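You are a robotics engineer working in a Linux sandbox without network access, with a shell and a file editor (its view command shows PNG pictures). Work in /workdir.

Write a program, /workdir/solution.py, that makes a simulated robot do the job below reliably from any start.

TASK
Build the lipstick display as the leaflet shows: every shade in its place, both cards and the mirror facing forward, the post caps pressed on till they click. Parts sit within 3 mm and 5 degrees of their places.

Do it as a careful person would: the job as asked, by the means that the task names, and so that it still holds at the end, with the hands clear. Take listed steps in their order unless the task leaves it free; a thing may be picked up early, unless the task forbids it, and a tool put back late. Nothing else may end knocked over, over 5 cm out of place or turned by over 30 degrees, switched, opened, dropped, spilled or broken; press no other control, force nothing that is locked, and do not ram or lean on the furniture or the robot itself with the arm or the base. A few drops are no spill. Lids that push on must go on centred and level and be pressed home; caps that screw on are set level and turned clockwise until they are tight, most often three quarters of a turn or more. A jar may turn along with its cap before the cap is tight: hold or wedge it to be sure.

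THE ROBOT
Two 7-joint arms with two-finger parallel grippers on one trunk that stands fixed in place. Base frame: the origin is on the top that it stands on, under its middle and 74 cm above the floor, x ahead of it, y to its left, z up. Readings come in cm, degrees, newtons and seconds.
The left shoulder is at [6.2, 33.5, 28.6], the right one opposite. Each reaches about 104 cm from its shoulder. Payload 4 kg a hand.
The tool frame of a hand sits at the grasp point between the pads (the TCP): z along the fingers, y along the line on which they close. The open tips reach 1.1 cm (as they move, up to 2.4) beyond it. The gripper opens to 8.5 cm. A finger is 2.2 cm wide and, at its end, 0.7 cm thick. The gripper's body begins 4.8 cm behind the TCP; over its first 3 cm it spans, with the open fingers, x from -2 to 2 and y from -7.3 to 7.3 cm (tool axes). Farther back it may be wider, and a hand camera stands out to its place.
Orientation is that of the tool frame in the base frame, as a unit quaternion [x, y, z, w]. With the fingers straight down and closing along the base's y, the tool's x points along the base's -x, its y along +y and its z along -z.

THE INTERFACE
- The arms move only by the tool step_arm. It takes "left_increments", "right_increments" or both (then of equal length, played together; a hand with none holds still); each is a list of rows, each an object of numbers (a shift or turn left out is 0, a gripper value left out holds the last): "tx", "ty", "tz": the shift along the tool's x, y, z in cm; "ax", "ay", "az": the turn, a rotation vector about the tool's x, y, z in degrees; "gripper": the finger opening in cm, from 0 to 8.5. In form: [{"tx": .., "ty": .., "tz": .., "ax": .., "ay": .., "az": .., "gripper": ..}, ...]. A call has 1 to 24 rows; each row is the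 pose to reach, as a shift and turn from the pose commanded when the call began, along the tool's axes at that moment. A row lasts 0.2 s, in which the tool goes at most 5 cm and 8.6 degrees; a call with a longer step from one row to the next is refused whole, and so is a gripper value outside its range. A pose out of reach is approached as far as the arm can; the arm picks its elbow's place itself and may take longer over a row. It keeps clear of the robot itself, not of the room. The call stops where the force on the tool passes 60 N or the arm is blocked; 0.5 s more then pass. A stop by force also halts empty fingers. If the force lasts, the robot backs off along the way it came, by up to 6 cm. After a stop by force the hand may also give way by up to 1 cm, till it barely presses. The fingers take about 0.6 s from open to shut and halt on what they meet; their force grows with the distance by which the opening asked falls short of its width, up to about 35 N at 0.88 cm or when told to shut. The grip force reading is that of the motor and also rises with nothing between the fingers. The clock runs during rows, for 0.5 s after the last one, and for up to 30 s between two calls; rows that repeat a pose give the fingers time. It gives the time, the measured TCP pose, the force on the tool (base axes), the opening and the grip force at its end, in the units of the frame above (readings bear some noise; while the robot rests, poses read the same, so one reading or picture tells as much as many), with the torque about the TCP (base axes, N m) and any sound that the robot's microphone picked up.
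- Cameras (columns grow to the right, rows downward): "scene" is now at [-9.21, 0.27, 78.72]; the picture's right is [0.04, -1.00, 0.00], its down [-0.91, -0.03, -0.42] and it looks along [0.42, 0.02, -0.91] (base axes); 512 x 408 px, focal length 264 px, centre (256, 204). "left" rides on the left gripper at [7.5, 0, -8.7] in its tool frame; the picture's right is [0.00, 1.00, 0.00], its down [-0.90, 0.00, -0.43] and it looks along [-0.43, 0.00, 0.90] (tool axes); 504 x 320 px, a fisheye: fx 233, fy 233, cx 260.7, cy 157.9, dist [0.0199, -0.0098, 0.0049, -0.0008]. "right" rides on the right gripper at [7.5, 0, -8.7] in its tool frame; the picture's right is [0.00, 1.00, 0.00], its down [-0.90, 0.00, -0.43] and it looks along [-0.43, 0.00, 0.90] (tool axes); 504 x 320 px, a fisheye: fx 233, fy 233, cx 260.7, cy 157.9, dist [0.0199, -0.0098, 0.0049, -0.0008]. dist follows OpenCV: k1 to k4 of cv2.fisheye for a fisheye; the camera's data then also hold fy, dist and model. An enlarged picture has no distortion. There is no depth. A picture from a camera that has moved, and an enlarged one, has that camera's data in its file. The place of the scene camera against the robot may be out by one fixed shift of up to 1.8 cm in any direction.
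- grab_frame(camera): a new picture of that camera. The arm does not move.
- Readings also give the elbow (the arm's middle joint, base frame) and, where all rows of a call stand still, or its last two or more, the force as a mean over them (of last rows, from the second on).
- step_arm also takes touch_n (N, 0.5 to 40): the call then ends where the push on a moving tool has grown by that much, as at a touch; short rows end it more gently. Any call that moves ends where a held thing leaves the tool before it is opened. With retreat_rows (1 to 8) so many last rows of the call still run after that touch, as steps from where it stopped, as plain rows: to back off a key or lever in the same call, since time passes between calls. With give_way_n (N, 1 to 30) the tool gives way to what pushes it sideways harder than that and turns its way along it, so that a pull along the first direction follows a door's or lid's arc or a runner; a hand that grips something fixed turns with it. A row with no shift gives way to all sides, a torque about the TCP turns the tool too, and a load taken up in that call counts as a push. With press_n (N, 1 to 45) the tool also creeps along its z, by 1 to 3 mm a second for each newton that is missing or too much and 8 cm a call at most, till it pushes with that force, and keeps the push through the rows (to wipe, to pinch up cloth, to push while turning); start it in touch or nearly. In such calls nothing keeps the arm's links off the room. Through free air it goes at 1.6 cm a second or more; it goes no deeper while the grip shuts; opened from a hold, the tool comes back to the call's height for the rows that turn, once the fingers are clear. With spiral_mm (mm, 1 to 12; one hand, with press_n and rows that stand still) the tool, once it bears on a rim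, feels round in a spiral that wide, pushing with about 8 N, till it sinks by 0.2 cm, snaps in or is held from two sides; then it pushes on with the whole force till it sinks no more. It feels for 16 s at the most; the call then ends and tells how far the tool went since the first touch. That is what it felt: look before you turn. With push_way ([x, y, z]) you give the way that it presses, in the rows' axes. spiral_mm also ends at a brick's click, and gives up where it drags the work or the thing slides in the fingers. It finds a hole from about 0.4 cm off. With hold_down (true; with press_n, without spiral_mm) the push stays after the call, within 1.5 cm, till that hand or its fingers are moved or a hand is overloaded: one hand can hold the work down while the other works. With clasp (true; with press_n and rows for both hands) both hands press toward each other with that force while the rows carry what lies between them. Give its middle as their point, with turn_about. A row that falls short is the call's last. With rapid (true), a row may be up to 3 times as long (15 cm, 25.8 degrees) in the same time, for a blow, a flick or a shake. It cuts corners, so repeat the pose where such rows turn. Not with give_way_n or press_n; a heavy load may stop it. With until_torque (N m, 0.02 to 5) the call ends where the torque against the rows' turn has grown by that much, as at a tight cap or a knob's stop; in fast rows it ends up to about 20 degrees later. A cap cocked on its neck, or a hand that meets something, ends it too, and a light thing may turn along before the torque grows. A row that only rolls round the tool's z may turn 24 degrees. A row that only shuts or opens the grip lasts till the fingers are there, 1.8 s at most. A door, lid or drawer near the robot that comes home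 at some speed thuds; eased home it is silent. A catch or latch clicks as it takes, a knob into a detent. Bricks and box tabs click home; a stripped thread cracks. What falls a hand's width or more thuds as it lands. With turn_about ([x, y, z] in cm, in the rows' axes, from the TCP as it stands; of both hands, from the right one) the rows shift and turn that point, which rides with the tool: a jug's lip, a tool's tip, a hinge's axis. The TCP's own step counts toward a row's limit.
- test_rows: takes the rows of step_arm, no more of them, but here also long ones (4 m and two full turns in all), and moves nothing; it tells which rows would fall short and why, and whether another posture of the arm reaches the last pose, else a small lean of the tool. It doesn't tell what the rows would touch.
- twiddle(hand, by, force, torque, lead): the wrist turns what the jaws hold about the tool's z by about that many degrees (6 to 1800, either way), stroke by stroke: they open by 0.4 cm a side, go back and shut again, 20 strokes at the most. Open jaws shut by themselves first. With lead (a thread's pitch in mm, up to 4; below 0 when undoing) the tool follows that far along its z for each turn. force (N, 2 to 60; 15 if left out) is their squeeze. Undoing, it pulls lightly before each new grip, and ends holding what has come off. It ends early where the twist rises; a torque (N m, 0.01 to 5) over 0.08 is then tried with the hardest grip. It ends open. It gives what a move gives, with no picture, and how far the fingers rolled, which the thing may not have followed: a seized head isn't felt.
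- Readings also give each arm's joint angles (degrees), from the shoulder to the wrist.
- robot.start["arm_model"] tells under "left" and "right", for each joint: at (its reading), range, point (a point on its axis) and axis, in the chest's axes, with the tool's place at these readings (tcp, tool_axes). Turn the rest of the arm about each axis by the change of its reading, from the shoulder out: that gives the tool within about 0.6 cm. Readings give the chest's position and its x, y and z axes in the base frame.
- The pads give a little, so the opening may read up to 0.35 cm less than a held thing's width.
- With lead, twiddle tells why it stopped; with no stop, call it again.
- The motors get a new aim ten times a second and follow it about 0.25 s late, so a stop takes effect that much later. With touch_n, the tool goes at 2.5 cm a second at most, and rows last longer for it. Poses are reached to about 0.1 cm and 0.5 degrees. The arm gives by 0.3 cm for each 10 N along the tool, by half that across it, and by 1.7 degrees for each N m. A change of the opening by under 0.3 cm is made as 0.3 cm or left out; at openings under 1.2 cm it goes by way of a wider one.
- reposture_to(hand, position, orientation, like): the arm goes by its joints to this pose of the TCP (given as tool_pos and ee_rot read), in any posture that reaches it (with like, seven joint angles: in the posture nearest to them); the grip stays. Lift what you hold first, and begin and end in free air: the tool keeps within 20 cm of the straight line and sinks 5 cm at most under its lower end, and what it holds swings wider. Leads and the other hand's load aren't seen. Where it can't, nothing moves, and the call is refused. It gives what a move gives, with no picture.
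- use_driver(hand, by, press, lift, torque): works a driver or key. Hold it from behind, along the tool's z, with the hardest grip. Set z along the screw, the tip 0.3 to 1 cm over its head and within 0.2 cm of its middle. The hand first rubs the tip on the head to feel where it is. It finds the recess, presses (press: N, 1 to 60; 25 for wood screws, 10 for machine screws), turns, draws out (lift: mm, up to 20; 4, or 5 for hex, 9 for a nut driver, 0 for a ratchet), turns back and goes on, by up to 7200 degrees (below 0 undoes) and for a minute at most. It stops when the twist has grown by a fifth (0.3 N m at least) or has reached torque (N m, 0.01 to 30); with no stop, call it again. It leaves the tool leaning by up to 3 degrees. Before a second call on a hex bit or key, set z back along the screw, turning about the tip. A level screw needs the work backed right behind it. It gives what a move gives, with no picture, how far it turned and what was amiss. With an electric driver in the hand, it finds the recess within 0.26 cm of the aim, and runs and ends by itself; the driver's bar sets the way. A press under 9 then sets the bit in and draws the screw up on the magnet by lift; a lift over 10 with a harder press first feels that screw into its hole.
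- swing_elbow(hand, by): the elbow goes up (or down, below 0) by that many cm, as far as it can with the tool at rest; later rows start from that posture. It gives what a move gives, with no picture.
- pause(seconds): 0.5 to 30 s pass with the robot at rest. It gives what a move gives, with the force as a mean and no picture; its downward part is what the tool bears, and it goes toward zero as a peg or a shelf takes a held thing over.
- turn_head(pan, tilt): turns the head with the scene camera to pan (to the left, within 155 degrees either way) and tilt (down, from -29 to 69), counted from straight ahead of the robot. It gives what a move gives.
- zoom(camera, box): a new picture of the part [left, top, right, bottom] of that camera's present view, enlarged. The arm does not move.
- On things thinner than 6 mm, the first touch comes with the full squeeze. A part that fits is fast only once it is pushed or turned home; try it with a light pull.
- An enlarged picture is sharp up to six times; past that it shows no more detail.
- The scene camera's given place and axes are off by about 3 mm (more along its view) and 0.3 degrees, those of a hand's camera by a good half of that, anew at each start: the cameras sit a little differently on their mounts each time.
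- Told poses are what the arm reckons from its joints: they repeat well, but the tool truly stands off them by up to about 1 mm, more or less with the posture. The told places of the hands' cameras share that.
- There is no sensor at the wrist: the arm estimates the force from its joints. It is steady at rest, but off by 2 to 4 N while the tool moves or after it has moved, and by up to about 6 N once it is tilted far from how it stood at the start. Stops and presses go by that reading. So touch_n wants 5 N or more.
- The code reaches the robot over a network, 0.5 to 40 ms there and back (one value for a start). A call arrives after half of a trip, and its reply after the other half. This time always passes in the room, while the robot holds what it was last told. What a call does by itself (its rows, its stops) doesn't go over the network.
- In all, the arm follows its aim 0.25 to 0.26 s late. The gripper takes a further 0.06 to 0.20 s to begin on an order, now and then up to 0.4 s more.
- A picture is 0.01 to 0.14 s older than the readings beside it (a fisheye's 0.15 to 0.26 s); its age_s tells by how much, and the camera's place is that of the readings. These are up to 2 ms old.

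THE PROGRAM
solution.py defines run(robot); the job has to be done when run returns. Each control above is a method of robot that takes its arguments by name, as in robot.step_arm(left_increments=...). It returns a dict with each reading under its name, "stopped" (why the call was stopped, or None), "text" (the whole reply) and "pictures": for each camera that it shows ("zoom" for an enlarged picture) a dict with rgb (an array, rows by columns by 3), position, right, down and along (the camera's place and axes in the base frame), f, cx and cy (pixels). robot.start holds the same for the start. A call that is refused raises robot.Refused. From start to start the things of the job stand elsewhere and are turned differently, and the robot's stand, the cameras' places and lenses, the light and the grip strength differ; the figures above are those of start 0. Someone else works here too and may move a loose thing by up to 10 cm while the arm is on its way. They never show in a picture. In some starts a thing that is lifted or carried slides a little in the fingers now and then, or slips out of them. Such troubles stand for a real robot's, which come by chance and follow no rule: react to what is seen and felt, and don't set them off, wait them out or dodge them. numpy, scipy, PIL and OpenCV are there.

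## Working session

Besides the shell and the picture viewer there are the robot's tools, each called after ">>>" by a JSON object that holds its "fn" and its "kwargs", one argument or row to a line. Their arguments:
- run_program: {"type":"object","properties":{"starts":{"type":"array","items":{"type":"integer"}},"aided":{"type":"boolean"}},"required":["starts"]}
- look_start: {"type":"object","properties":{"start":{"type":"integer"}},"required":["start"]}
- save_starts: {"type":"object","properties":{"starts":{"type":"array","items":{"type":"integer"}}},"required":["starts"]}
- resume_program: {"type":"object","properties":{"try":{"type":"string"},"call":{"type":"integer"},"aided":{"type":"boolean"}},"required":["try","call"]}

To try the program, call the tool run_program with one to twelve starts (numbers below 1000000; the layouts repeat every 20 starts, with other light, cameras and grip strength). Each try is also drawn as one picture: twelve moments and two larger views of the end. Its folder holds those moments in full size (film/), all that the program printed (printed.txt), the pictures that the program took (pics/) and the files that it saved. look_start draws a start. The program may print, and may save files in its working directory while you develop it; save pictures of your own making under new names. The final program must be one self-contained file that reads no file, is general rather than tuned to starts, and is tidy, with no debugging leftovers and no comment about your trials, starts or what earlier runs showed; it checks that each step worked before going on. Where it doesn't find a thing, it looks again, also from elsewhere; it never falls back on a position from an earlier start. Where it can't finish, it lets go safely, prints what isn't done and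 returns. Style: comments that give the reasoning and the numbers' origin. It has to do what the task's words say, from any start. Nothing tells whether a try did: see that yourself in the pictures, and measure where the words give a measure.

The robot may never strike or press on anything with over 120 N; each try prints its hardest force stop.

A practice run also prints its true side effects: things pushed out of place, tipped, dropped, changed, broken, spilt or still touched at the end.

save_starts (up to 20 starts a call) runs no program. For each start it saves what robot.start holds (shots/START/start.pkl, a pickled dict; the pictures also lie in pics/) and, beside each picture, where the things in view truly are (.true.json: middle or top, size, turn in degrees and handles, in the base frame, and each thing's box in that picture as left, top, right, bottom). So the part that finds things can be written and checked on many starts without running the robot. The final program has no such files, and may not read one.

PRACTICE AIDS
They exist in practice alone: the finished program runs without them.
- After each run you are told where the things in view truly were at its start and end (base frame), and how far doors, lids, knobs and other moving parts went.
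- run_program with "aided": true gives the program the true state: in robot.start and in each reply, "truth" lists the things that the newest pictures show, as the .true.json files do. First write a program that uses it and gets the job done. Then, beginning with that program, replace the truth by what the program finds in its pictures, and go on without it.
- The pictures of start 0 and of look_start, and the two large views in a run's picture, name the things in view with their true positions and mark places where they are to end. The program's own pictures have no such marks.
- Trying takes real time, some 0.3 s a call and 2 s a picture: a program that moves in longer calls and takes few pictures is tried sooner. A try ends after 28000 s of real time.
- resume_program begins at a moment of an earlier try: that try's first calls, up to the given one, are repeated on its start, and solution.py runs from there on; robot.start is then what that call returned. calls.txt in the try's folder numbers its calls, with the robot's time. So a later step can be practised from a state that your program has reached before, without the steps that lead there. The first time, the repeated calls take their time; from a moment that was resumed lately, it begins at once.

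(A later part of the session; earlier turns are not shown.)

```bash
cd /workdir && cat src/f_fit.py src/g_search.py src/h_plan.py
```

```text
# ---------------------------------------------------------------------------------------------------------------------
# Fitting a shape to the edges in pictures
# ---------------------------------------------------------------------------------------------------------------------

def moved(frame, change):
    """The frame after a small change: a shift (first three numbers) and a turn along its own axes."""
    return frame @ shift(*change[:3]) @ turn(*change[3:])


class Edges:
    """The edges of a shape that one view should show, and how sharply the picture changes to either side of them."""
    STEP = 0.5      # pixels between two samples across an edge

    def __init__(self, view, solids, frame, reach, screens=()):
        eye = carry(inverse(frame), view.eye)
        points, ways = map(np.vstack, zip(*(solid.edges(eye) for solid in solids if solid.sharp)))
        world = carry(frame, points)
        pixels = view.pixels(world)
        along = view.pixels(carry(frame, points + 0.01 * ways)) - pixels
        scale = view.focal / norm(world - view.eye)     # pixels in a cm
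        keep = view.holds(pixels, 6) & (norm(along) > 0.002 * scale)        # an edge seen end-on tells nothing
        for solid in placed(solids, frame) + view.fingers + list(screens):
            keep[keep] = ~solid.hides(world[keep], view.eye)
        self.view, self.points, self.pixels, self.scale = view, points[keep], pixels[keep], scale[keep]
        along = unit(along[keep])
        self.across = along[:, ::-1] * (1, -1)
        half = int(reach * scale.mean() / self.STEP) + 6
        self.steps = np.arange(-half, half + 1) * self.STEP
        self.slope = np.zeros((len(self.points), len(self.steps)))
        if len(self.points):
            spots = self.pixels[:, None] + self.steps[:, None] * self.across[:, None]
            profile = np.mean([sample(view.smooth, spots + tap * along[:, None]) for tap in (-3, -1.5, 0, 1.5, 3)], 0)
            self.slope[:, 1:-1] = norm(profile[:, 2:] - profile[:, :-2])
        # Weak and strong edges count nearly alike: gloss makes some very strong, and shade hides others.
        crest = cv2.dilate(self.slope, np.ones((1, 3))) == self.slope if len(self.points) else False
        self.crests = np.where(crest, self.slope ** 2 / (self.slope ** 2 + view.grain ** 2), 0)

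    def offsets(self, frame, camera=None):
        """How far across themselves the edges move in the picture when the shape takes this pose."""
        return ((self.view.pixels(carry(frame, self.points), camera) - self.pixels) * self.across).sum(-1)

    def match(self, frame, window):
        """Takes for each point the best edge within about window cm of where this pose puts it."""
        spread = np.maximum(window * self.scale, 1.2)[:, None]
        worth = self.crests * np.exp(-0.5 * ((self.steps - self.offsets(frame)[:, None]) / spread) ** 2)
        rows, best = np.arange(len(worth)), np.clip(worth.argmax(1), 1, len(self.steps) - 2)
        before, at, after = (self.slope[rows, best + i] for i in (-1, 0, 1))
        vertex = np.clip((after - before) / (2 * np.maximum(2 * at - before - after, 1e-9)), -1, 1)
        self.found, self.worth = self.steps[best] + self.STEP * vertex, worth[rows, best]

    def misses(self, frame, camera=None):
        """The matched edges' distances from the shape at this pose, in cm."""
        return (self.offsets(frame, camera) - self.found) / self.scale * np.sqrt(self.worth)


def fit(solids, frame, views, reach, screens=()):
    """The pose near frame at which the solids' edges lie best on those of the views, and the share of edges found.

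    reach tells for each shift and turn along the frame's axes how far off the pose may be; 0 holds it fixed."""
    reach, first = np.array(reach, float), frame
    free = np.flatnonzero(reach)

    def changed(numbers):
        change = np.zeros(6)
        change[free] = numbers
        return moved(first, change)

    size = max(norm(solid.frame[:3, 3]) + norm(solid.half) for solid in solids)
    span = min(norm(reach[:3]) + np.radians(norm(reach[3:])) * size, 1.5)
    seen = [edges for edges in (Edges(view, solids, frame, span, screens) for view in views) if len(edges.points)]
    if not seen:
        return frame, 0.0
    # First a search over the whole reach, with the edges' motion taken as linear, in rounds that narrow it down.
    rates = [np.array([edges.offsets(changed(step * 0.1)) * 10 for step in np.diag(reach[free])]) for edges in seen]
    count = max(int(6000 ** (1 / len(free))) // 2, 2)
    grid = np.array(list(itertools.product(np.linspace(-1, 1, 2 * min(count, 15) + 1), repeat=len(free))))
    numbers = np.zeros(len(free))
    for share in (1, 0.3):
        trials, score = numbers + share * grid, 0
        for edges, rate in zip(seen, rates):
            blur = max(share * np.abs(rate).max(0).mean() / count / edges.STEP / 2, 2)
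            worth = cv2.GaussianBlur(edges.crests, (0, 1), blur) * blur
            spots = np.clip((trials @ rate - edges.steps[0]) / edges.STEP + 0.5, 0, len(edges.steps) - 1).astype(int)
            score = score + worth[np.arange(len(worth)), spots].sum(1)
        numbers = trials[np.argmax(score * (1 - 0.03 * (trials ** 2).sum(1)))]
    numbers = numbers * reach[free]
    for window in (0.06, 0.04, 0.03):
        frame = changed(numbers)
        seen = [edges for edges in (Edges(view, solids, frame, 0.2, screens) for view in views) if len(edges.points)]
        if not seen:
            return first, 0.0
        for edges in seen:
            edges.match(frame, window)
        numbers = least_squares(
            lambda x: np.concatenate([edges.misses(changed(x)) for edges in seen] + [0.02 * x / reach[free]]),
            numbers, loss="soft_l1", f_scale=0.015, x_scale=reach[free]).x
    return changed(numbers), float(np.concatenate([edges.worth for edges in seen]).mean())


def support(solids, frame, views, screens):
    """How many more of the solids' edges the views bear out than not."""
    seen = [edges for edges in (Edges(view, solids, frame, 0.2, screens) for view in views) if len(edges.points)]
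    for edges in seen:
        edges.match(frame, 0.04)
    return sum((2 * edges.worth - 1).sum() for edges in seen)


def fit_outline(solids, frame, views):
    """For a small dark thing on the table: the pose within 0.8 cm at which its outline covers the dark, and how well."""
    cell, margin, total = 0.05, 16, 0
    steps = np.arange(-60, 61) * cell
    middle = carry(frame, solids[-1].frame[:3, 3])
    for view in views:
        behind = middle + (middle - view.eye) * middle[2] / (view.eye[2] - middle[2])
        ground = (behind + lattice(steps, steps, [0])).reshape(len(steps), -1, 3)
        inner = ground[margin:-margin, margin:-margin]
        hidden = np.any([solid.hides(inner.reshape(-1, 3), view.eye) for solid in placed(solids, frame)], axis=0)
        total += cv2.matchTemplate(-sample(view.smooth, view.pixels(ground)).sum(-1),
                                   hidden.reshape(inner.shape[:2]).astype(np.float32), cv2.TM_CCOEFF_NORMED)
    best = np.unravel_index(total.argmax(), total.shape)
    return shift(*(np.array(best) - margin) * cell) @ frame, float(total.max()) / len(views)


# ---------------------------------------------------------------------------------------------------------------------
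# Searching the table by colour
# ---------------------------------------------------------------------------------------------------------------------

def table_colour(view):
    """The bare table's colour in a view: that of the lighter ones among its nearly grey pixels."""
    rgb = view.rgb[::6, ::6].reshape(-1, 3) + 4.0
    red, blue = np.log(rgb[:, 0] / rgb[:, 1]), np.log(rgb[:, 2] / rgb[:, 1])
    grey = rgb[(np.abs(red) < 0.25) & (np.abs(blue + 0.08) < 0.28)]
    grey = grey if len(grey) > 50 else rgb
    low, high = np.percentile(grey[:, 1], (50, 90))
    return np.median(grey[(grey[:, 1] >= low) & (grey[:, 1] <= high)], axis=0) - 4


def likeness(view, colour):
    """How well each pixel fits a colour, from 0 to 1. Light and gloss change a colour's hue least."""
    if colour not in view.likenesses:
        rgb = cv2.GaussianBlur((view.rgb / table_colour(view)).astype(np.float32), (0, 0), 0.7)
        light = rgb.max(-1) + 0.02
        tint = (rgb[..., ::2] - rgb[..., 1:2]) / light[..., None]
        if colour == "dark":
            misfit = (light / 0.25) ** 2 + (norm(tint) * light / 0.05) ** 2
        elif colour == "bare":
            misfit = (np.log(light / 0.95) / 0.2) ** 2 + (norm(tint) / 0.04) ** 2
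        elif colour == "tinted":
            misfit = (0.3 / (norm(tint) + 1e-3)) ** 2
        elif colour == "speckled":
            blur = 0.3 * view.focal / view.eye[2]       # the wands' tips are 0.3 cm thick
            spread = cv2.GaussianBlur(np.abs(light - cv2.GaussianBlur(light, (0, 0), blur)), (0, 0), blur)
            misfit = (0.16 / (spread + 1e-3)) ** 2 + (norm(cv2.GaussianBlur(tint, (0, 0), blur)) / 0.1) ** 2
        else:
            model = np.array(COLOURS[colour])
            aim = (model[::2] - model[1]) / model.max()
            strength, hue = norm(aim), unit(aim)
            misfit = ((tint @ hue - strength) / (0.02 + 0.15 * strength)) ** 2 + (np.log(light / model.max()) / 0.2) ** 2 \
                + (tint @ (hue[1], -hue[0]) / (0.07 if colour in ("gold", "wood") else 0.03)) ** 2
        view.likenesses[colour] = (255 / (1 + (misfit / 4) ** 2)).astype(np.uint8)       # bytes, to save memory
    return view.likenesses[colour] / np.float32(255)


class Chart:
    """What several views show at a given height over a part of the table, laid over one another."""
    CELL = 0.2

    def __init__(self, views, low, high):
        self.views, self.low, self.layers = views, np.array(low[:2], float), {}
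        self.shape = tuple(np.ceil((np.array(high[:2]) - self.low) / self.CELL).astype(int))
        self.places = self.low + self.CELL * np.stack(np.indices(self.shape), -1)

    def layer(self, colour, height):
        if (colour, height) not in self.layers:
            total = np.zeros(self.shape + (2,), np.float32)
            for view in self.views:
                lens = np.array([[view.focal, 0, view.middle[0]], [0, view.focal, view.middle[1]], [0, 0, 1]])
                cells = np.array([[0, self.CELL, self.low[0]], [self.CELL, 0, self.low[1]], [0, 0, height], [0, 0, 1]])
                image = np.dstack([likeness(view, colour), np.ones_like(view.weight)]) * view.weight[..., None]
                total += cv2.warpPerspective(image, lens @ inverse(view.camera)[:3] @ cells, self.shape[::-1],
                                             flags=cv2.INTER_LINEAR | cv2.WARP_INVERSE_MAP)
            self.layers[colour, height] = total[..., 0] / (total[..., 1] + 0.05)
        return self.layers[colour, height]

    def score(self, patches, stance):
        """For each cell, how well a thing that stood there, turned like stance, would explain the colours."""
        result = np.ones(self.shape, np.float32)
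        for patch in patches:
            mean = np.zeros(self.shape, np.float32)
            for x, y, z in carry(stance, patch.points):
                step = np.array([[1, 0, y / self.CELL], [0, 1, x / self.CELL]])
                mean += cv2.warpAffine(self.layer(patch.colour, round(z * 5) / 5), step, self.shape[::-1],
                                       flags=cv2.INTER_NEAREST | cv2.WARP_INVERSE_MAP) / len(patch.points)
            result *= mean if patch.wanted else 1 - mean
        return np.maximum(result, 0) ** (1 / sum(patch.wanted for patch in patches))

    def search(self, patches, stances, taken=(), count=1, turns=1):
        """Scores and poses for the likeliest places outside the solids that are taken, each with its likeliest turns."""
        scores = np.array([self.score(patches, stance) for stance in stances])
        best, found = scores.max(0), []
        while len(found) < count * turns and best.max() > 0:
            cell = np.unravel_index(best.argmax(), self.shape)
            if all(solid.gaps(np.r_[self.places[cell], 1 + stances[0][2, 3]]) > 0.5 for solid in taken):
                here = scores[(slice(None), *cell)]
                found += [(float(here[i]), shift(*self.places[cell]) @ stances[i]) for i in np.argsort(-here)[:turns]]
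            best[norm(self.places - self.places[cell]) < 2] = 0
        return found


# ---------------------------------------------------------------------------------------------------------------------
# Choosing arm, grasp and way
# ---------------------------------------------------------------------------------------------------------------------

LET_GO = 0.6        # the fingers open by this much more than a thing's width to let go of it
ROOMY, TIGHT = (2.0,), (1.3, 0.7)       # the room to keep round hand and load on the way
OVER_PARTS = 9.5    # whatever travels stays above this height: the tallest loose part is 7.8 cm


def cloud_of(things):
    return np.vstack([carry(thing.pose, thing.skin) for thing in things if thing.pose is not None])


def lowest(solids, hand):
    return min(frame[2, 3] - np.abs(frame[2, :3]) @ solid.half for solid in solids for frame in [hand @ solid.frame])


def clearance(solids, hand, cloud, enough=1.0):
    """The gap between solids that ride on the hand and the cloud's points, or enough if it is wider."""
    if lowest(solids, hand) < 0.1:
        return -1.0
    frames = np.array([hand @ solid.frame for solid in solids])
    extents = np.einsum("nij,nj->ni", np.abs(frames[:, :3, :3]), [solid.half for solid in solids]) + enough
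    lows, highs = frames[:, :3, 3] - extents, frames[:, :3, 3] + extents

    def within(points, low, high):
        for axis in (2, 1, 0):
            points = points[(points[:, axis] > low[axis]) & (points[:, axis] < high[axis])]
        return points

    cloud = within(cloud, lows.min(0), highs.max(0))
    for solid, low, high in zip(solids, lows, highs):
        near = within(cloud, low, high)
        if len(near) and enough > 0:
            enough = min(enough, solid.gaps(carry(inverse(hand), near)).min())
    return enough


def strain(arm, hand, opening, cloud, limit=np.inf):
    """How awkward a pose is for an arm, by its posture and the room around the hand; infinite if over the limit."""
    if hand[2, 2] > -0.4:       # leaning by over 65 degrees, the wrist would come near the table
        return np.inf
    cost = norm(hand[:2, 3] - arm.shoulder[:2]) / 50 + 2 * max(FOLDED + 2 - norm(wrist_of(hand) - arm.shoulder), 0)
    for rise in (0, 4, 8):
        wrist_turn = arm.wrist_turn(shift(z=rise) @ hand) if cost < limit else None
        if wrist_turn is None or abs(wrist_turn) > 165:
            return np.inf
        cost += (wrist_turn / 350) ** 2
    gap = 1.0
    for rise in (0, 3, 6):
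        gap = clearance(hand_solids(opening), shift(z=rise) @ hand, cloud, gap)
        if gap < 0.12 or cost + 6 * (1 - gap) ** 2 > limit:
            return np.inf
    return cost + 6 * (1 - gap) ** 2


@dataclass
class Plan:
    arm: Arm
    grasp: Grasp
    spin: np.ndarray        # the thing's turn about its own axis that the grasp counts from
    opening: float
    place: np.ndarray       # where the thing, so turned, is to be let go
    cost: float


def plan_move(arms, thing, start, places, cloud, barred):
    """The least awkward way to take a thing at start and bring it to one of the places, or None. barred lists arms with
    poses that they have turned out not to reach."""
    def rate(hand, opening, limit):
        if any(other is arm and norm((wrist_of(hand) - wrist_of(bad))[:2]) < 3 for other, bad in barred):
            return np.inf
        return strain(arm, hand, opening, cloud, limit)

    best = Plan(None, None, None, 0, None, np.inf)
    for grasp, arm in itertools.product(thing.low_grasps if lies(start) else thing.grasps, arms):
        put, goal = best.cost - grasp.cost - 0.4, None      # no way of taking it costs less than 0.4
        for place in places if put > 0 else ():
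            cost = rate(place @ grasp.hand, min(grasp.width + LET_GO, WIDE), put)
            put, goal = (cost, place) if cost < put else (put, goal)
        for (extra, toll), spin in itertools.product(((2.0, 0), (1.1, 1.0)), thing.spins() if goal is not None else ()):
            cost, opening = grasp.cost + put + toll, min(grasp.width + extra, WIDE)
            cost += rate(start @ spin @ grasp.hand, opening, best.cost - cost)
            if cost < best.cost:
                best = Plan(arm, grasp, spin, opening, goal, cost)
    return best if best.arm else None


def arch(arm, start, goal, solids, cloud, room):
    """Straight up and round the shoulder to a pose over the goal, as low as leaves this room all round; or None."""
    def raised(hand, height, most=np.inf):
        return shift(z=min(max(height - hand[2, 3], 0), arm.headroom(hand), most)) @ hand

    def free(hand, room=room):
        return clearance(solids, hand, cloud, room + 0.1) > room

    for height in range(int(min(start[2, 3], goal[2, 3])), 48):
        first, last = raised(start, height), raised(goal, height)
        if any(high[2, 3] > low[2, 3] + GROOVE + 0.5 and not free(high, 0.1) for low, high in ((start, first), (goal, last))):
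            break       # what is met past the depth of the deepest hole overhangs the way up
        if lowest(solids, last) > OVER_PARTS and free(last) and free(first):
            way = arm.swing(first, last)
            way = [raised(hand, height, 3 * min(i + 1, len(way) - 1 - i)) for i, hand in enumerate(way)]
            if all(arm.wrist_turn(hand) is not None and lowest(solids, hand) > OVER_PARTS and free(hand) for hand in way):
                return [first] + way
    return None


def sidestep(arm, hand, solids, cloud, length):
    """For a pose that may be hemmed in: a rise over the parts and the level step that gains most room; or None."""
    if not length:
        return []
    over = shift(z=max(OVER_PARTS + 0.5 - lowest(solids, hand), 0)) @ hand
    steps = [shift(*step) @ over for step in circle(length, 0)]
    steps = [step for step in steps if all(
        arm.wrist_turn(frame) is not None and clearance(solids, frame, cloud) > 0.1
        for frame in (between(over, step, share) for share in np.linspace(0, 1, length // 2 + 1)))]
    rooms = [min(clearance(solids, shift(z=z) @ step, cloud, 8) for z in (0, 8)) for step in steps]
    return [over, steps[np.argmax(rooms)]] if steps else None


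def ways(arm, start, goal, solids, cloud, rooms):
    """Lists of poses that lead from start to a pose over the goal, the roomiest and plainest first."""
    outs, backs = (lru_cache(partial(sidestep, arm, hand, solids, cloud)) for hand in (start, goal))
    for room, out, back in itertools.product(rooms, (0, 8, 16), (0, 8, 16)):
        if outs(out) is not None and backs(back) is not None:
            way = arch(arm, ([start] + outs(out))[-1], ([goal] + backs(back))[-1], solids, cloud, room)
            if way:
                yield outs(out) + way + backs(back)[::-1]
```

```bash
cd /workdir && cat src/i_scene.py
```

```text
# ---------------------------------------------------------------------------------------------------------------------
# The robot in its scene: travelling and looking
# ---------------------------------------------------------------------------------------------------------------------

SURVEY_HEIGHT = 36.0
TABLE_LOW, TABLE_HIGH = (-14, -72), (74, 76)
CARRY_STEP = 1.0    # 5 cm/s: a post that is dropped at over 12 cm/s has the energy to topple
SEEN = 0.4          # a thing that is in view shows 0.6 to 0.9 of its edges


def nearest(views, frame):
    """The three views that show a place from nearest."""
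    place = frame[:3, 3]
    return sorted((view for view in views if view.holds(view.pixels(place))), key=lambda view: norm(view.eye - place))[:3]


def best_of(fits):
    return max(fits, key=lambda result: result[1])


def level(frame):
    """The upright frame at the same place."""
    return shift(*frame[:3, 3])


def facing_robot(thing, frame):
    """Of the turns that give a standing thing the same shape, the one with its face nearest to the robot."""
    yaw = yaw_of(frame)
    return frame @ turn(z=wrap(yaw, thing.period) - yaw) if thing.period and not lies(frame) else frame


@dataclass
class Hold:
    arm: Arm
    thing: Thing
    grip: np.ndarray        # the thing's pose in the tool frame
    width: float
    rests: list             # where it was taken from, and where else it may come to rest if it slips out

    @property
    def pose(self):
        return self.arm.pose @ self.grip

    def hand_at(self, frame):
        return frame @ inverse(self.grip)


class Scene:
    def __init__(self, robot):
        self.arms = [Arm(robot, side) for side in ("left", "right")]
        self.base, self.rack, self.leaflet = base(), rack(), leaflet()
        self.posts, self.mirror = [post(), post()], mirror()
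        self.header, self.strip = card("header card", 21.7, HEADER_HEIGHT, 2.6), card("shade strip", 21.6, 3.8, 1.3)
        self.riser, self.pot, self.caps = riser(), pot(), [cap(), cap()]
        self.glosses = [gloss(shade) for shade in GLOSS_SHADES]
        self.lipsticks = [lipstick(shade) for shade in LIPSTICK_SHADES]
        self.racked = [*self.posts, self.mirror, self.header, self.strip]
        self.loose = [self.riser, *self.glosses, *self.lipsticks, self.pot, *self.caps]
        self.body = robot_body(self.arms)
        self.things = [self.body, self.base, self.rack, self.leaflet, *self.racked, *self.loose]
        self.working = None     # the arm that is not parked
        self.hold = None
        self.done = set()       # the parts that are in their places
        self.bare = None        # how much each cell of the table looked bare in the survey
        self.table = None       # an outline that is known to lie on the table
        self.barred = {ROOMY: [], TIGHT: []}        # arms with poses that they have turned out not to reach

    def cloud(self, *without):
        return cloud_of(thing for thing in self.things if thing not in without)

    def screens(self, *without):
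        return [solid for thing in self.things if thing.pose is not None and thing not in without
                for solid in placed(thing.solids, thing.pose)]

    def engage(self, arm):
        """Only one arm is over the table at a time."""
        if self.working not in (None, arm):
            self.park(self.working)
        self.working = arm

    def can_go(self, arm, stops, solids, cloud, rooms=ROOMY):
        """Whether roomy ways lead from stop to stop, and the robot itself finds them within reach."""
        route = [arm.pose]
        for stop in stops:
            way = next(ways(arm, route[-1], stop, solids, cloud, rooms), None)
            if way is None:
                return False
            route += way + [stop]
        self.engage(arm)
        return arm.reaches(route[1:])

    def move(self, arm, way, **options):
        """A move through free air: nothing may stop it."""
        stopped = arm.follow(way, **options)
        self.check_hold()
        if stopped:
            raise Trouble(f"the {arm.side} arm was stopped: {stopped}")

    def check_hold(self):
        if self.hold and self.hold.arm.width < self.hold.width - 0.2:
            hold, self.hold = self.hold, None
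            below = [frame for frame in hold.rests if norm((frame - hold.pose)[:2, 3]) < 3]
            raise Lost(f"the {hold.thing.name} has slipped out of the fingers",
                       *below or [shift(z=-hold.pose[2, 3]) @ hold.pose])

    def travel(self, arm, goal, opening=None):
        """Goes up, across and down to the goal, on a way that the robot has found within reach beforehand."""
        self.engage(arm)
        solids = hand_solids(round(max(opening or 0, arm.width), 1))
        solids += placed(self.hold.thing.solids, self.hold.grip) if self.hold else []
        choices = itertools.islice(ways(arm, arm.pose, goal, solids, self.cloud(), ROOMY + TIGHT), 8)
        way = next((way for way in choices if arm.reaches(way + [goal])), None)
        for barred in self.barred.values():     # till it has arrived
            barred.append((arm, goal))
        if way is None:
            raise Trouble(f"the {arm.side} arm finds no free way")
        self.move(arm, way[:1])
        self.move(arm, way[1:], step=CARRY_STEP if self.hold else 4.0, grip=opening)
        arm.note(arm.call("swing_elbow", hand=arm.side, by=10))
        self.move(arm, [way[-1], goal], step=2.5)
        for barred in self.barred.values():
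            barred.pop()
        arm.rest()

    def go_to_any(self, hands, opening):
        """Brings a hand to the one of these poses that is easiest to get to; tells whether there was one."""
        cloud = self.cloud()
        choices = [(strain(arm, hand, opening, cloud) + 3 * (arm is not self.working)
                    + norm(turn_of(inverse(arm.pose) @ hand)) / 180, arm, hand) for arm in self.arms for hand in hands]
        for cost, arm, hand in sorted(choices, key=lambda choice: choice[0])[:6]:
            if cost < 8 and self.can_go(arm, [hand], hand_solids(opening), cloud):
                self.travel(arm, hand, opening)
                return True
        return False

    def park(self, arm):
        """Out to the side, so far that the elbow leans away from the other arm."""
        self.travel(arm, shift(4, 72 * arm.sign, SURVEY_HEIGHT) @ fingers_down(-90 * arm.sign), WIDE)
        self.working = None

    def sweep(self, arm):
        """Views of this arm's half of the table."""
        self.travel(arm, shift(2, 57 * arm.sign, SURVEY_HEIGHT) @ fingers_down(-90 * arm.sign), WIDE)
        views = arm.look_round()
        for x, y in ((28, 60), (28, 44), (28, 28), (28, 12), (28, -4), (10, 12)):
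            self.travel(arm, shift(x, y * arm.sign, SURVEY_HEIGHT) @ fingers_down(90 * arm.sign), WIDE)
            views += arm.look_round()
        return views

    def survey(self):
        for arm in self.arms:
            self.move(arm, [shift(z=SURVEY_HEIGHT - arm.pose[2, 3]) @ arm.pose])
        self.park(self.arms[1])
        views = {arm: self.sweep(arm) for arm in self.arms}
        chart = Chart(sum(views.values(), []), TABLE_LOW, TABLE_HIGH)
        for thing, reach in ((self.base, 6), (self.rack, 6), (self.leaflet, 30)):
            score, thing.pose = chart.search(thing.patches, [turn(z=yaw) for yaw in range(-reach, reach + 1, 2)])[0]
            if score < 0.4:
                raise Trouble(f"the {thing.name} is not to be seen")
        self.fill_rack()
        for arm in self.arms[::-1]:
            self.calibrate(arm, views[arm], arm is self.arms[-1])
        views = sum(views.values(), [])
        self.rack.pose, _ = fit(self.rack.solids, self.rack.pose, views, (0.8, 0.8, 0, 0, 0, 3))
        self.fill_rack()
        chart = Chart(views, TABLE_LOW, TABLE_HIGH)
        for thing in self.loose:
            guesses = chart.search(thing.patches, thing.stances(), self.taken(thing, 30), 3)
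            found, quality = self.likeliest(thing, guesses, views)
            thing.pose = facing_robot(thing, found) if quality > SEEN else None
        self.bare = chart.layer("bare", 0)
        # The floor may have the table's colour, but whatever lies between the things' feet is table.
        feet = self.cloud()
        self.table = cv2.convexHull(feet[feet[:, 2] < 1, :2].astype(np.float32))

    def fill_rack(self):
        for thing, place in zip(self.racked, RACK_PLACES):
            thing.pose = self.rack.pose @ shift(*place, RACK_FLOOR)

    def calibrate(self, arm, survey, first):
        """Finds how the camera sits on the hand, from views of the base with the hand turned all ways."""
        views, solids = [], self.base.solids
        self.engage(arm)
        for yaw, height in itertools.product(QUARTERS, (20, 32)):
            hand = self.base.pose @ shift(z=height) @ fingers_down(yaw) @ shift(x=height / 5 - 6)
            if strain(arm, hand, WIDE, self.cloud()) < 4 and clearance(hand_solids(WIDE), hand, self.cloud(), 2.5) > 2.2 \
                    and self.can_go(arm, [hand], hand_solids(WIDE), self.cloud(), ROOMY + TIGHT):
                self.travel(arm, hand, WIDE)
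                views.append(arm.look(carry(self.base.pose, lattice((-8.5, 8.5), (-14, 14), [BASE_TOP]))))
        views += [view for view in survey if view.holds(view.pixels(self.base.pose[:3, 3]), -100)]
        seen = []
        for view in views:
            own, _ = fit(solids, self.base.pose, [view], (0.9, 0.9, 0, 0, 0, 1.5))
            own, quality = fit(solids, own, [view], (0.2, 0.2, 0.5, 0.3, 0.3, 0.3))
            if quality > 0.45:
                seen.append(Edges(view, solids, own, 0.2))
                seen[-1].match(own, 0.03)
        if len(seen) < 4:
            raise Trouble("the base is not seen well enough to check the cameras")
        start = self.base.pose

        def misses(x):
            frame = moved(start, (*x[:2], 0, 0, 0, x[2]))
            return np.concatenate([edges.misses(frame, moved(edges.view.camera, x[3:])) for edges in seen])

        x = least_squares(misses, np.zeros(9), loss="soft_l1", f_scale=0.015).x
        found = moved(start, (*x[:2], 0, 0, 0, x[2]))
        if first:
            self.base.pose = found
        arm.offset = self.base.pose[:3, 3] - found[:3, 3]
        arm.mount = moved(arm.mount, x[3:])
        for view in survey:
            view.camera = shift(*arm.offset) @ moved(view.camera, x[3:])

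    def taken(self, thing, height):
        """Where this thing cannot be, as something else is; base and rack count up to this height."""
        others = [other for other in self.loose + self.racked if other is not thing and other.pose is not None]
        return [solid for other in others for solid in placed(other.solids[:1], other.pose)] + \
            placed([box(18, 33, -1, height)], self.base.pose) + placed([box(11, 25, -1, height)], self.rack.pose) + \
            placed([box(16, 42, -1, 30, x=8)], self.leaflet.pose) + \
            [drum(9, -1, 30, *arm.shoulder[:2]) for arm in self.arms] + [drum(9, -1, 30), box(18, 5, -1, 30, x=-2)]

    def settle(self, thing, guess, views, reach, twist, lift=0):
        """The pose of a resting thing, which can only be off by a shift and a turn about the vertical. With a lift it
        may also lie on something, higher and aslant."""
        frame = level(guess @ shift(*thing.middle)) @ turn(z=bearing_of(guess[:3, 2]) if lies(guess) else 0)
        twist = 0 if thing.period == 0 and tilt_of(guess) < 5 else twist
        found, quality = fit(placed(thing.solids, inverse(frame) @ guess), frame, views,
                             (reach, reach, lift, 0, 10 * lift, twist), self.screens(thing))
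        return found @ inverse(frame) @ guess, quality

    def likeliest(self, thing, guesses, views):
        """Of guesses scored by colour, the one that its edges bear out best, and the share of them that is found."""
        best = 0.0, None, 0.0
        for score, guess in sorted(guesses, key=lambda guess: -guess[0]):
            if score > max(best[0], 0.15):
                found, quality = self.settle(thing, guess, nearest(views, guess), 0.6, 15 if thing.period == 90 else 6)
                best = max(best, (score * quality, found, quality), key=lambda result: result[0])
        return best[1:]

    def look_at(self, arm, thing, frame, margin=0.6):
        return arm.look(carry(frame, thing.corners + margin * np.sign(thing.corners - thing.middle)))


# ---------------------------------------------------------------------------------------------------------------------
# Finding a thing again that has been moved or has fallen
# ---------------------------------------------------------------------------------------------------------------------

SURE = 0.55         # the share of edges from which on a thing is believed to be where nothing else vouches for it


class Finder(Scene):
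    def grounded(self, thing, frame):
        """The frame raised or lowered till the thing rests on the table, the base or the rack."""
        points = carry(frame, thing.skin)
        floor = np.zeros(len(points))
        for stand in (self.base, self.rack):        # their outer 0.6 cm are left out, as a guess can be off by that
            half = stand.solids[0].half
            floor[np.all(np.abs(carry(inverse(stand.pose), points))[:, :2] < half[:2] - 0.6, axis=1)] = 2 * half[2]
        return shift(z=(floor - points[:, 2]).max()) @ frame

    def guesses(self, thing, chart):
        """The three likeliest places of a thing, standing or lying, by its colours."""
        found = []
        looks = [(thing.patches, thing.stances())] + [(flank, thing.lying(roll)) for roll, flank in thing.flanks]
        for (patches, stances), floor in itertools.product(looks, (0, BASE_TOP)):
            raised = [shift(z=floor) @ stance for stance in stances]
            found += chart.search(patches, raised, self.taken(thing, 2), 2, len(stances)) if patches else []
        found = [(score, self.grounded(thing, frame)) for score, frame in found if score > 0.15]
        for _ in range(3):
            best, _ = self.likeliest(thing, found, chart.views)
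            if best is not None:
                yield best
                found = [guess for guess in found if norm(carry(guess[1] - best, thing.middle)) > 2]

    def circle_round(self, thing, frame, wide=None):
        """Close views of a thing's supposed place from three sides; views of what is round it are added to wide."""
        over, close = shift(*carry(frame, thing.middle)[:2], 27), []
        for side in (0, 120, 240):
            if self.go_to_any([over @ fingers_down(side + yaw) @ shift(x=-back)
                               for back in (3, 10, -4) for yaw in (0, 30, -30)], WIDE):
                close.append(self.look_at(self.working, thing, frame, 2))
                if wide is not None:
                    wide += self.working.look_round()
        return close

    def identify(self, thing, guess, views):
        """Takes the pose near the guess that the views bear out, if there is one, and tells whether there is."""
        def best(frames, solids):
            fits = [self.settle(thing, frame, views, 0.5, 6, 0.6 * lies(frame)) for frame in frames]
            return max(fits, key=lambda result: support(solids, result[0], views, self.screens(thing)))

        frames = [guess]
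        if thing in self.caps and guess[2, 3] < 5:      # its colours are the same from all sides, its edges faint
            foot = level(self.grounded(thing, level(guess @ shift(*thing.middle))))
            frames = [best_of(fit_outline(thing.solids, foot @ stance, views) for stance in [np.eye(4)] + thing.lying())[0]]
        elif lies(guess):       # it may be the other way round, or propped up at one end
            pivot = level(guess @ shift(*thing.middle)) @ turn(z=bearing_of(guess[:3, 2]))
            frames = [self.grounded(thing, pivot @ turn(z=yaw) @ turn(y=pitch) @ inverse(pivot) @ guess)
                      for yaw in (0, 180) for pitch in range(-30, 31, 10)]
        found, quality = best(frames, thing.solids)
        if thing.marks:
            found, quality = best([found @ turn(z=yaw) for yaw in QUARTERS], thing.solids + thing.marks)
        if quality > SURE:
            thing.pose = found if thing.marks else facing_robot(thing, found)
        return quality > SURE

    def find(self, thing):
        """Looks for a lost thing at its haunts, then round them, then over the whole table."""
        def charts():
            if wide:
                yield Chart(wide, thing.haunts[0][:2, 3] - 20, thing.haunts[0][:2, 3] + 20)
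            yield Chart([view for arm in self.arms for view in self.sweep(arm)], TABLE_LOW, TABLE_HIGH)

        wide = []
        close = self.circle_round(thing, thing.haunts[0], wide) if thing.haunts else []
        self.check_neighbours(wide)
        if close and self.identify(thing, best_of(self.settle(thing, haunt, close, 0.4, 3) for haunt in thing.haunts)[0], close):
            return
        for chart in charts() if thing.low_grasps or thing.patches else ():
            for guess in self.guesses(thing, chart):
                if (close := self.circle_round(thing, guess)) and self.identify(thing, guess, close):
                    return
        raise Trouble(f"the {thing.name} is nowhere to be seen")

    def check_neighbours(self, views):
        """A thing that falls may knock over others; those that the views miss at their places count as lost."""
        for thing in self.loose:
            if thing.pose is not None and thing not in self.done and len(near := nearest(views, thing.pose)) > 1:
                if self.settle(thing, thing.pose, near, 0.5, 3)[1] < SEEN:
                    thing.pose, thing.haunts = None, (thing.pose,)
```

```bash
cd /workdir && cat src/j_handler.py src/k_job.py
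```

```text
# ---------------------------------------------------------------------------------------------------------------------
# Taking and placing
# ---------------------------------------------------------------------------------------------------------------------

# The holes leave 0.06 cm a side, about what a picture tells. A foot that lands on the rim is lifted and tried again at
# these offsets along and across the camera's view; along it, a picture tells least.
HOPS = sorted(itertools.product((0, 0.1, -0.1, 0.2, -0.2, 0.3, -0.3), (0, 0.07, -0.07, 0.14, -0.14)),
              key=lambda hop: norm(np.multiply(hop, (0.7, 1))))[:21]


def hovers(thing, hand, opening):
    """The heights over a grasp from which the hand looks at a thing: over all parts, just over this one, and round it."""
    tips = lowest(finger_solids(opening), hand)
    over_all, over_it = OVER_PARTS + 0.5 - tips, carry(thing.pose, thing.corners)[:, 2].max() + 1.5 - tips
    return [over_all, over_it, 0] if over_all > over_it + 2.5 else [max(over_all, over_it), 0]


class Handler(Finder):
    def choose(self, thing, places):
        """A plan whose ways are free and that the robot itself finds within reach, or None. Tight ways come last."""
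        cloud = self.cloud(thing)
        for rooms, barred in self.barred.items():
            for _ in range(12):
                if (plan := plan_move(self.arms, thing, thing.pose, places, cloud, barred)) is None:
                    break
                pick, put = thing.pose @ plan.spin @ plan.grasp.hand, plan.place @ plan.grasp.hand
                solids = hand_solids(plan.opening) + placed(thing.solids, inverse(plan.grasp.hand))
                if self.can_go(plan.arm, [pick, put], solids, cloud, rooms):
                    return plan
                barred.append((plan.arm, put if self.can_go(plan.arm, [pick], solids, cloud, rooms) else pick))
        return None

    def take(self, thing, plan):
        """Comes down on a thing in stages with a look at each, since it may be moved while the arm is on its way."""
        arm, grasp = plan.arm, plan.spin @ plan.grasp.hand
        rises = hovers(thing, thing.pose @ grasp, plan.opening)
        self.travel(arm, shift(z=rises[0]) @ thing.pose @ grasp, plan.opening)
        for last, rise in zip([None] + rises, rises):
            if last:
                self.move(arm, [shift(z=last) @ thing.pose @ grasp])
                self.move(arm, [shift(z=rise) @ thing.pose @ grasp], step=0.5, touch_n=8)
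                arm.rest()
            reach = 0.3 if last or thing not in self.loose else 0.7
            twist = 1 if thing not in self.loose else 3 if last or thing.period != 90 else 10
            found, quality = self.settle(thing, thing.pose, [self.look_at(arm, thing, thing.pose, 1.0)], reach, twist)
            if quality < SEEN:
                raise Lost(f"the {thing.name} is no longer where it was", thing.pose)
            thing.pose = found
        self.move(arm, [thing.pose @ grasp])
        arm.squeeze(0)
        arm.rest()
        width, view = arm.width, self.look_at(arm, thing, thing.pose)
        found, quality = self.settle(thing, thing.pose, [view], 0.15, 0)
        if abs(width - plan.grasp.width) > 0.2 or quality < SEEN:
            arm.squeeze(plan.opening)
            raise Lost(f"the fingers closed to {width:.1f} cm, not on the {thing.name}", thing.pose)
        self.hold = Hold(arm, thing, inverse(view.hand) @ found @ plan.spin, width, [found @ plan.spin])
        thing.pose = None
        self.move(arm, [shift(z=3) @ arm.pose], step=0.6)

    def regard(self):
        """Looks how the held thing sits now: it can slide down between the pads and swing about them."""
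        hold = self.hold
        self.check_hold()
        view, screens = self.look_at(hold.arm, hold.thing, hold.pose), self.screens()
        pads = level(view.hand @ shift(z=finger_reach(hold.width) - 0.9)) @ turn(z=yaw_of(view.hand))
        sits = inverse(pads) @ hold.pose
        solids = placed(hold.thing.solids, sits)
        slide, swing = hold.thing.slack
        reach = (0, 0.1, slide / 12, 0.3, swing / 10, 0.2)
        found, quality = fit(solids, pads, [view], reach, screens)
        if slide:
            slid, _ = fit(solids, pads, [view], (0, 0, slide, 0, swing, 0), screens)
            slid, better = fit(solids, slid, [view], reach, screens)
            if better > quality + 0.02:         # in doubt it has not moved
                found, quality = slid, better
        if quality > SEEN:
            hold.grip = inverse(view.hand) @ found @ sits

    def sight(self, place, depth, holders):
        """The place as this hand's camera sees it from here; each posture has its own error of up to 1 mm."""
        hold, frame = self.hold, level(place)
        foot = hold.thing.corners[:, :2].max(0)
        view = hold.arm.look(carry(place, lattice(*np.outer(foot + 4, (1, -1)), [depth])))
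        solids = [solid for holder in holders for solid in placed(holder.solids, inverse(frame) @ holder.pose)]
        found, quality = fit(solids, frame, [view], (0.2, 0.2, 0, 0, 0, 0.2 * (foot.max() > 5)),
                             self.screens(*holders) + placed(hold.thing.solids, hold.pose))
        return found @ inverse(frame) @ place if quality > 0.5 else place

    def level_out(self, rim):
        """Sets a card down beside its slot: that swings it level between the pads and tells its height."""
        hold, arm, beside = self.hold, self.hold.arm, rim @ shift(x=-0.55)
        self.move(arm, [hold.hand_at(shift(z=2.5) @ beside)])
        arm.touch(hold.hand_at(shift(z=-1) @ beside), 0.15, TOUCH + 2)
        arm.rest()
        self.check_hold()
        print(hold.thing.name, "levelled at", (inverse(beside) @ hold.pose)[:3, 3].round(2))
        hold.grip = inverse(arm.pose) @ shift(z=rim[2, 3] - hold.pose[2, 3]) @ hold.pose
        self.move(arm, [shift(z=1) @ arm.pose], step=0.5)

    def sink(self, aim, depth):
        """Lowers the held thing from just over the rim till it touches; tells whether that is on the floor."""
        hold, arm = self.hold, self.hold.arm
        foot = hold.thing.corners[hold.thing.corners[:, 2] < 1]
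        for height, step, touch in ((depth - 0.6, 0.1, TOUCH), (-0.6, 0.2, TOUCH), (-0.6, 0.1, 2 * TOUCH)):
            if arm.touch(hold.hand_at(shift(z=height) @ aim), step, touch) or height < 0 or arm.reply["stopped"]:
                arm.rest()
                self.regard()
                gap = carry(hold.pose, foot)[:, 2].max() - aim[2, 3]
                print(hold.thing.name, "foot at", (inverse(level(aim)) @ hold.pose)[:3, 3].round(2), round(gap, 2))
                if gap < 0.45 or gap > depth - 0.3:
                    return gap < 0.45
        return False

    def lower(self, place, depth, holders=()):
        """Brings the held thing down into a hole of this depth; returns where it then stands."""
        hold, arm = self.hold, self.hold.arm
        hold.rests += [place, shift(z=depth) @ place]
        self.travel(arm, hold.hand_at(shift(z=depth + 2.5) @ place))
        self.regard()
        for hop in [(0, 0)] + HOPS:
            if not any(hold.thing.slack):
                self.level_out(shift(z=depth) @ place)
            self.move(arm, [hold.hand_at(shift(z=depth + 1) @ place)])
            arm.rest()
            self.regard()
            seen = self.sight(place, depth, holders) if holders else place
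            aim = shift(*carry(turn(z=yaw_of(arm.pose)), (*hop, 0))) @ seen
            for height in (0.7, 0.4):       # the second move makes up for what the first has missed
                self.move(arm, [hold.hand_at(shift(z=depth + height) @ aim)])
            if self.sink(aim, depth):
                return seen
            self.move(arm, [shift(z=max(place[2, 3] + depth + 2.5 - hold.pose[2, 3], 0.5)) @ arm.pose], step=0.6)
        raise Trouble(f"the {hold.thing.name} does not go in")

    def let_go(self, place, away=(0, 0, 1)):
        """Opens the fingers, draws back and checks that the thing rests at its place."""
        (arm, thing, width), self.hold = (self.hold.arm, self.hold.thing, self.hold.width), None
        thing.pose = place
        arm.squeeze(float(np.clip(width + LET_GO, 1.3, WIDE)))      # under 1.2 cm the fingers go by way of a wider opening
        if thing is self.mirror and width > 1.2:        # held by its stem, it has its disc right over the fingers
            self.move(arm, [arm.pose @ shift(z=-1.5)], step=0.5)
        self.move(arm, [shift(*np.multiply(away, 7)) @ arm.pose], step=1.0)
        arm.rest()
        view = self.look_at(arm, thing, place)
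        found, quality = self.settle(thing, place, [view], 0.25, 1)
        if quality < SEEN:
            raise Lost(f"the {thing.name} does not rest where it was let go", place)
        thing.pose = found
        return view

    def set_down(self, place):
        """Lowers the held thing till it touches a flat top, and lets it go."""
        hold, arm = self.hold, self.hold.arm
        hold.rests.append(place)
        self.travel(arm, hold.hand_at(shift(z=2.5) @ place))
        self.regard()
        self.move(arm, [hold.hand_at(shift(z=1) @ place)])
        if not arm.touch(hold.hand_at(shift(z=-1.5) @ place)):
            self.check_hold()
            raise Trouble(f"the {hold.thing.name} does not touch down")
        self.let_go(place)

    def free_spots(self, thing, stances):
        """Spot by spot, those midway between the arms first, the poses in which the thing has room on the bare table."""
        def roomy(frame):
            cells = ((carry(frame, thing.skin)[:, :2] - TABLE_LOW) / Chart.CELL).astype(int)
            return all(cv2.pointPolygonTest(self.table, (x, y), True) > 2 for x, y, _ in carry(frame, thing.corners)) \
                and self.bare[tuple(cells.T)].mean() > 0.6 and clearance(thing.solids, shift(z=1) @ frame, cloud, 3.1) > 3

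        cloud = self.cloud(thing)
        spots = itertools.product(range(12, 60, 5), range(-55, 60, 5))
        for x, y in sorted(spots, key=lambda spot: np.hypot(spot[0] - 24, spot[1])):
            if poses := list(filter(roomy, (shift(x, y) @ stance for stance in stances))):
                yield poses

    def stop_over(self, thing, stances, onward):
        """Sets a thing on a free spot in one of the stances, from where it can be brought on to one of the places
        that onward tells for that pose. Tells whether there was such a spot."""
        cloud = self.cloud(thing)
        for poses in itertools.islice(self.free_spots(thing, stances), 30):
            while plan := self.choose(thing, poses):
                if plan_move(self.arms, thing, plan.place, onward(plan.place), cloud, self.barred[ROOMY]):
                    self.take(thing, plan)
                    self.set_down(plan.place)
                    return True
                poses = [frame for frame in poses if frame is not plan.place]
        return False

    def fetch(self, thing, place):
        """Takes a thing so that it can be brought to the place, and returns that as the grasp turns it. If no one
        grasp will do, it is first stood on a free spot; if it lies in a tight place, it is even first laid on one."""
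        places, upright = [place @ spin for spin in thing.spins()], [turn(z=yaw) for yaw in range(0, 360, 30)]
        flat = [stance for roll in (QUARTERS if thing.period else [0]) for stance in thing.lying(roll, 30)]
        stand_up = partial(self.stop_over, thing, upright, lambda _: places)
        lay_out = partial(self.stop_over, thing, flat, lambda at: [shift(*at[:2, 3]) @ stance for stance in upright])
        # Standing it up first squares a thing and shows its sides, but the mirror's stem is rather thin to stand on.
        plan = None if thing.fallen and thing is not self.mirror else self.choose(thing, places)
        if plan is None and (thing in self.loose or thing.fallen):
            if stand_up() or thing.fallen and lay_out() and stand_up():
                if thing.marks:
                    self.identify(thing, thing.pose, self.circle_round(thing, thing.pose))
                plan = self.choose(thing, places)
        if plan is None:
            raise Trouble(f"no arm can bring the {thing.name} to its place")
        self.take(thing, plan)
        return plan.place

    def put_back(self, thing):
        """Frees the hand: the held thing goes back to where it was taken from, or else onto a free spot."""
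        home = self.hold.rests[0]
        in_rack = thing in self.racked and abs(home[2, 3] - RACK_FLOOR) < 0.2 and not lies(home)
        stance = shift(*-carry(home, thing.middle)[:2], -carry(home, thing.skin)[:, 2].min()) @ home
        spots = (poses[0] for poses in self.free_spots(thing, [stance]))
        for place in itertools.chain([home], itertools.islice(spots, 20)):
            try:
                return self.let_go(self.lower(home, RACK_TOP - RACK_FLOOR)) if in_rack and place is home else self.set_down(place)
            except Trouble:
                if not self.hold:
                    raise
        raise Trouble(f"the {thing.name} cannot be set down")


# ---------------------------------------------------------------------------------------------------------------------
# The job
# ---------------------------------------------------------------------------------------------------------------------

ROUNDS = 5          # how often a part is tried


def stands_at(frame, place):
    return norm((frame - place)[:3, 3]) < 0.3 and tilt_of(frame) < 3


class Builder(Handler):
    @property
    def clicks(self):
        return sum(arm.clicks for arm in self.arms)

    def insert(self, thing, place, depth, holders):
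        if not stands_at(thing.pose, place):        # one that slips out over its hole may drop in
            self.let_go(self.lower(self.fetch(thing, place), depth, holders))

    def into_base(self, thing, spot, yaw=0, rim=BASE_TOP):
        self.insert(thing, self.base.pose @ shift(*spot, FLOOR) @ turn(z=yaw), rim - FLOOR, [self.base])

    def into_riser(self, thing, hole):
        self.insert(thing, self.riser.pose @ shift(*hole, RISER_TOP - HOLE), HOLE, [self.riser])

    def slide_header(self, thing):
        left, right = (post.pose[:3, 3] for post in self.posts)
        middle = shift(*(left + right) / 2) @ turn(z=bearing_of(left - right) - 90)
        self.insert(thing, middle @ shift(z=POST_TOP - GROOVE), GROOVE, self.posts)

    def cap_post(self, thing, holder, clicks):
        """Sets a cap on its peg and presses it with the shut fingertips till there are more clicks than before."""
        self.insert(thing, holder.pose @ shift(z=POST_TOP), PEG, [holder])
        over = level(thing.pose) @ shift(z=CAP_TOP + finger_reach(0) + 3)
        if not self.go_to_any([over @ fingers_down(yaw) for yaw in range(0, 360, 30)], 0.0):
            raise Trouble("no hand gets over the post cap")
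        arm = self.working
        top = shift(z=-3) @ arm.pose
        self.move(arm, [shift(z=0.6) @ top])
        arm.touch(shift(z=-0.5) @ top)
        for force in (15, 25, 35, 45):
            if self.clicks == clicks:
                arm.press(force)
        self.move(arm, [shift(z=5) @ top], step=1.0)
        if self.clicks == clicks:
            raise Lost("the post cap did not click", thing.pose)

    def set_riser(self, thing):
        """The header card leaves no room for an upright hand over the riser's recess. So the riser goes in leaning
        forward, as deep as the recess takes it that way, and slides home when it is let go."""
        home = self.base.pose @ shift(*RISER_PLACE, FLOOR)
        if stands_at(thing.pose, home):
            return
        entry = self.base.pose @ shift(*RISER_PLACE, BASE_TOP) @ shift(x=-2.05) @ turn(y=-8.6) @ shift(2, 0, -0.85)
        place = self.fetch(thing, entry)
        hold, arm = self.hold, self.hold.arm
        hold.rests += [home, place]
        self.travel(arm, hold.hand_at(shift(-0.5, 0, 2) @ place))
        self.regard()
        place = self.sight(place, 1, [self.base])
        self.move(arm, [hold.hand_at(shift(z=1.2) @ place)])
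        arm.touch(hold.hand_at(place))
        view = self.let_go(home, (-0.2, 0, 1.2))
        found, _ = best_of(fit(thing.solids, frame, [view], (0.2, 0.1, 0.5, 2, 4, 0.3), self.screens(thing))
                           for frame in (thing.pose, entry))
        if not stands_at(found, home):
            thing.pose = found
            raise Trouble("the gloss riser has not slid home")

    def steps(self):
        """The leaflet's seven steps. Each gives its parts, each with how it goes in, and the parts that it rests on."""
        yield {post: partial(self.into_base, spot=spot, yaw=yaw, rim=SOCKET_TOP)
               for post, spot, yaw in zip(self.posts, SOCKETS, (0, 180))}, []
        yield {self.header: self.slide_header}, self.posts
        for cap, post in zip(self.caps, self.posts):
            yield {cap: partial(self.cap_post, holder=post, clicks=self.clicks)}, [self.header]
        yield {self.riser: self.set_riser}, []
        yield {gloss: partial(self.into_riser, hole=hole) for gloss, hole in zip(self.glosses, RISER_HOLES)}, [self.riser]
        for parts in (zip((self.mirror, self.strip, self.pot), (MIRROR_PLACE, STRIP_PLACE, POT_PLACE)),
                      zip(self.lipsticks, RINGS)):
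            yield {thing: partial(self.into_base, spot=spot) for thing, spot in parts}, []

    def works(self, task, thing):
        """Runs a task on a part. If it goes wrong, that is told and the hand rises clear."""
        try:
            task(thing)
            return True
        except Trouble as trouble:
            print(f"Trouble: {trouble}.")
            if isinstance(trouble, Lost):
                thing.pose, thing.haunts = None, trouble.haunts
            if (arm := self.working) and arm.pose[2, 3] < 2 * OVER_PARTS:
                arm.follow([shift(z=np.clip(arm.headroom(arm.pose), 0, 5)) @ arm.pose], step=1.0)
            return False

    def attempt(self, thing, action):
        """Tries to put in one part. After a failure the hand is freed, and lost parts are looked for at once, lest the
        hand knock them over."""
        known = [other for other in self.loose if other is not thing and other.pose is not None]
        if thing.pose is not None and self.works(action, thing):
            self.done.add(thing)
        if self.hold and not self.works(self.put_back, thing) and self.hold:
            raise Trouble("the hand cannot be freed")
        for other in [thing] + known:
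            if other.pose is None:
                self.works(self.find, other)

    def build(self):
        """Works through the steps; within one, a part that fails waits till the others are out of its way. What is
        still left at the end is tried again, as the table is clear by then."""
        self.survey()
        for parts, supports in itertools.chain(self.steps(), self.steps()):
            barred = {thing: {ROOMY: [], TIGHT: []} for thing in parts}
            for _, thing in itertools.product(range(ROUNDS), parts):
                if thing not in self.done and self.done.issuperset(supports):
                    self.barred = barred[thing]
                    self.attempt(thing, parts[thing])
        self.engage(None)


def run(robot):
    builder = Builder(robot)
    try:
        builder.build()
    except Trouble as trouble:
        print(f"Trouble: {trouble}.")
    missing = [thing.name for thing in builder.racked + builder.loose if thing not in builder.done]
    print(f"Not done: {', '.join(missing)}." if missing else "The display is built.")
```

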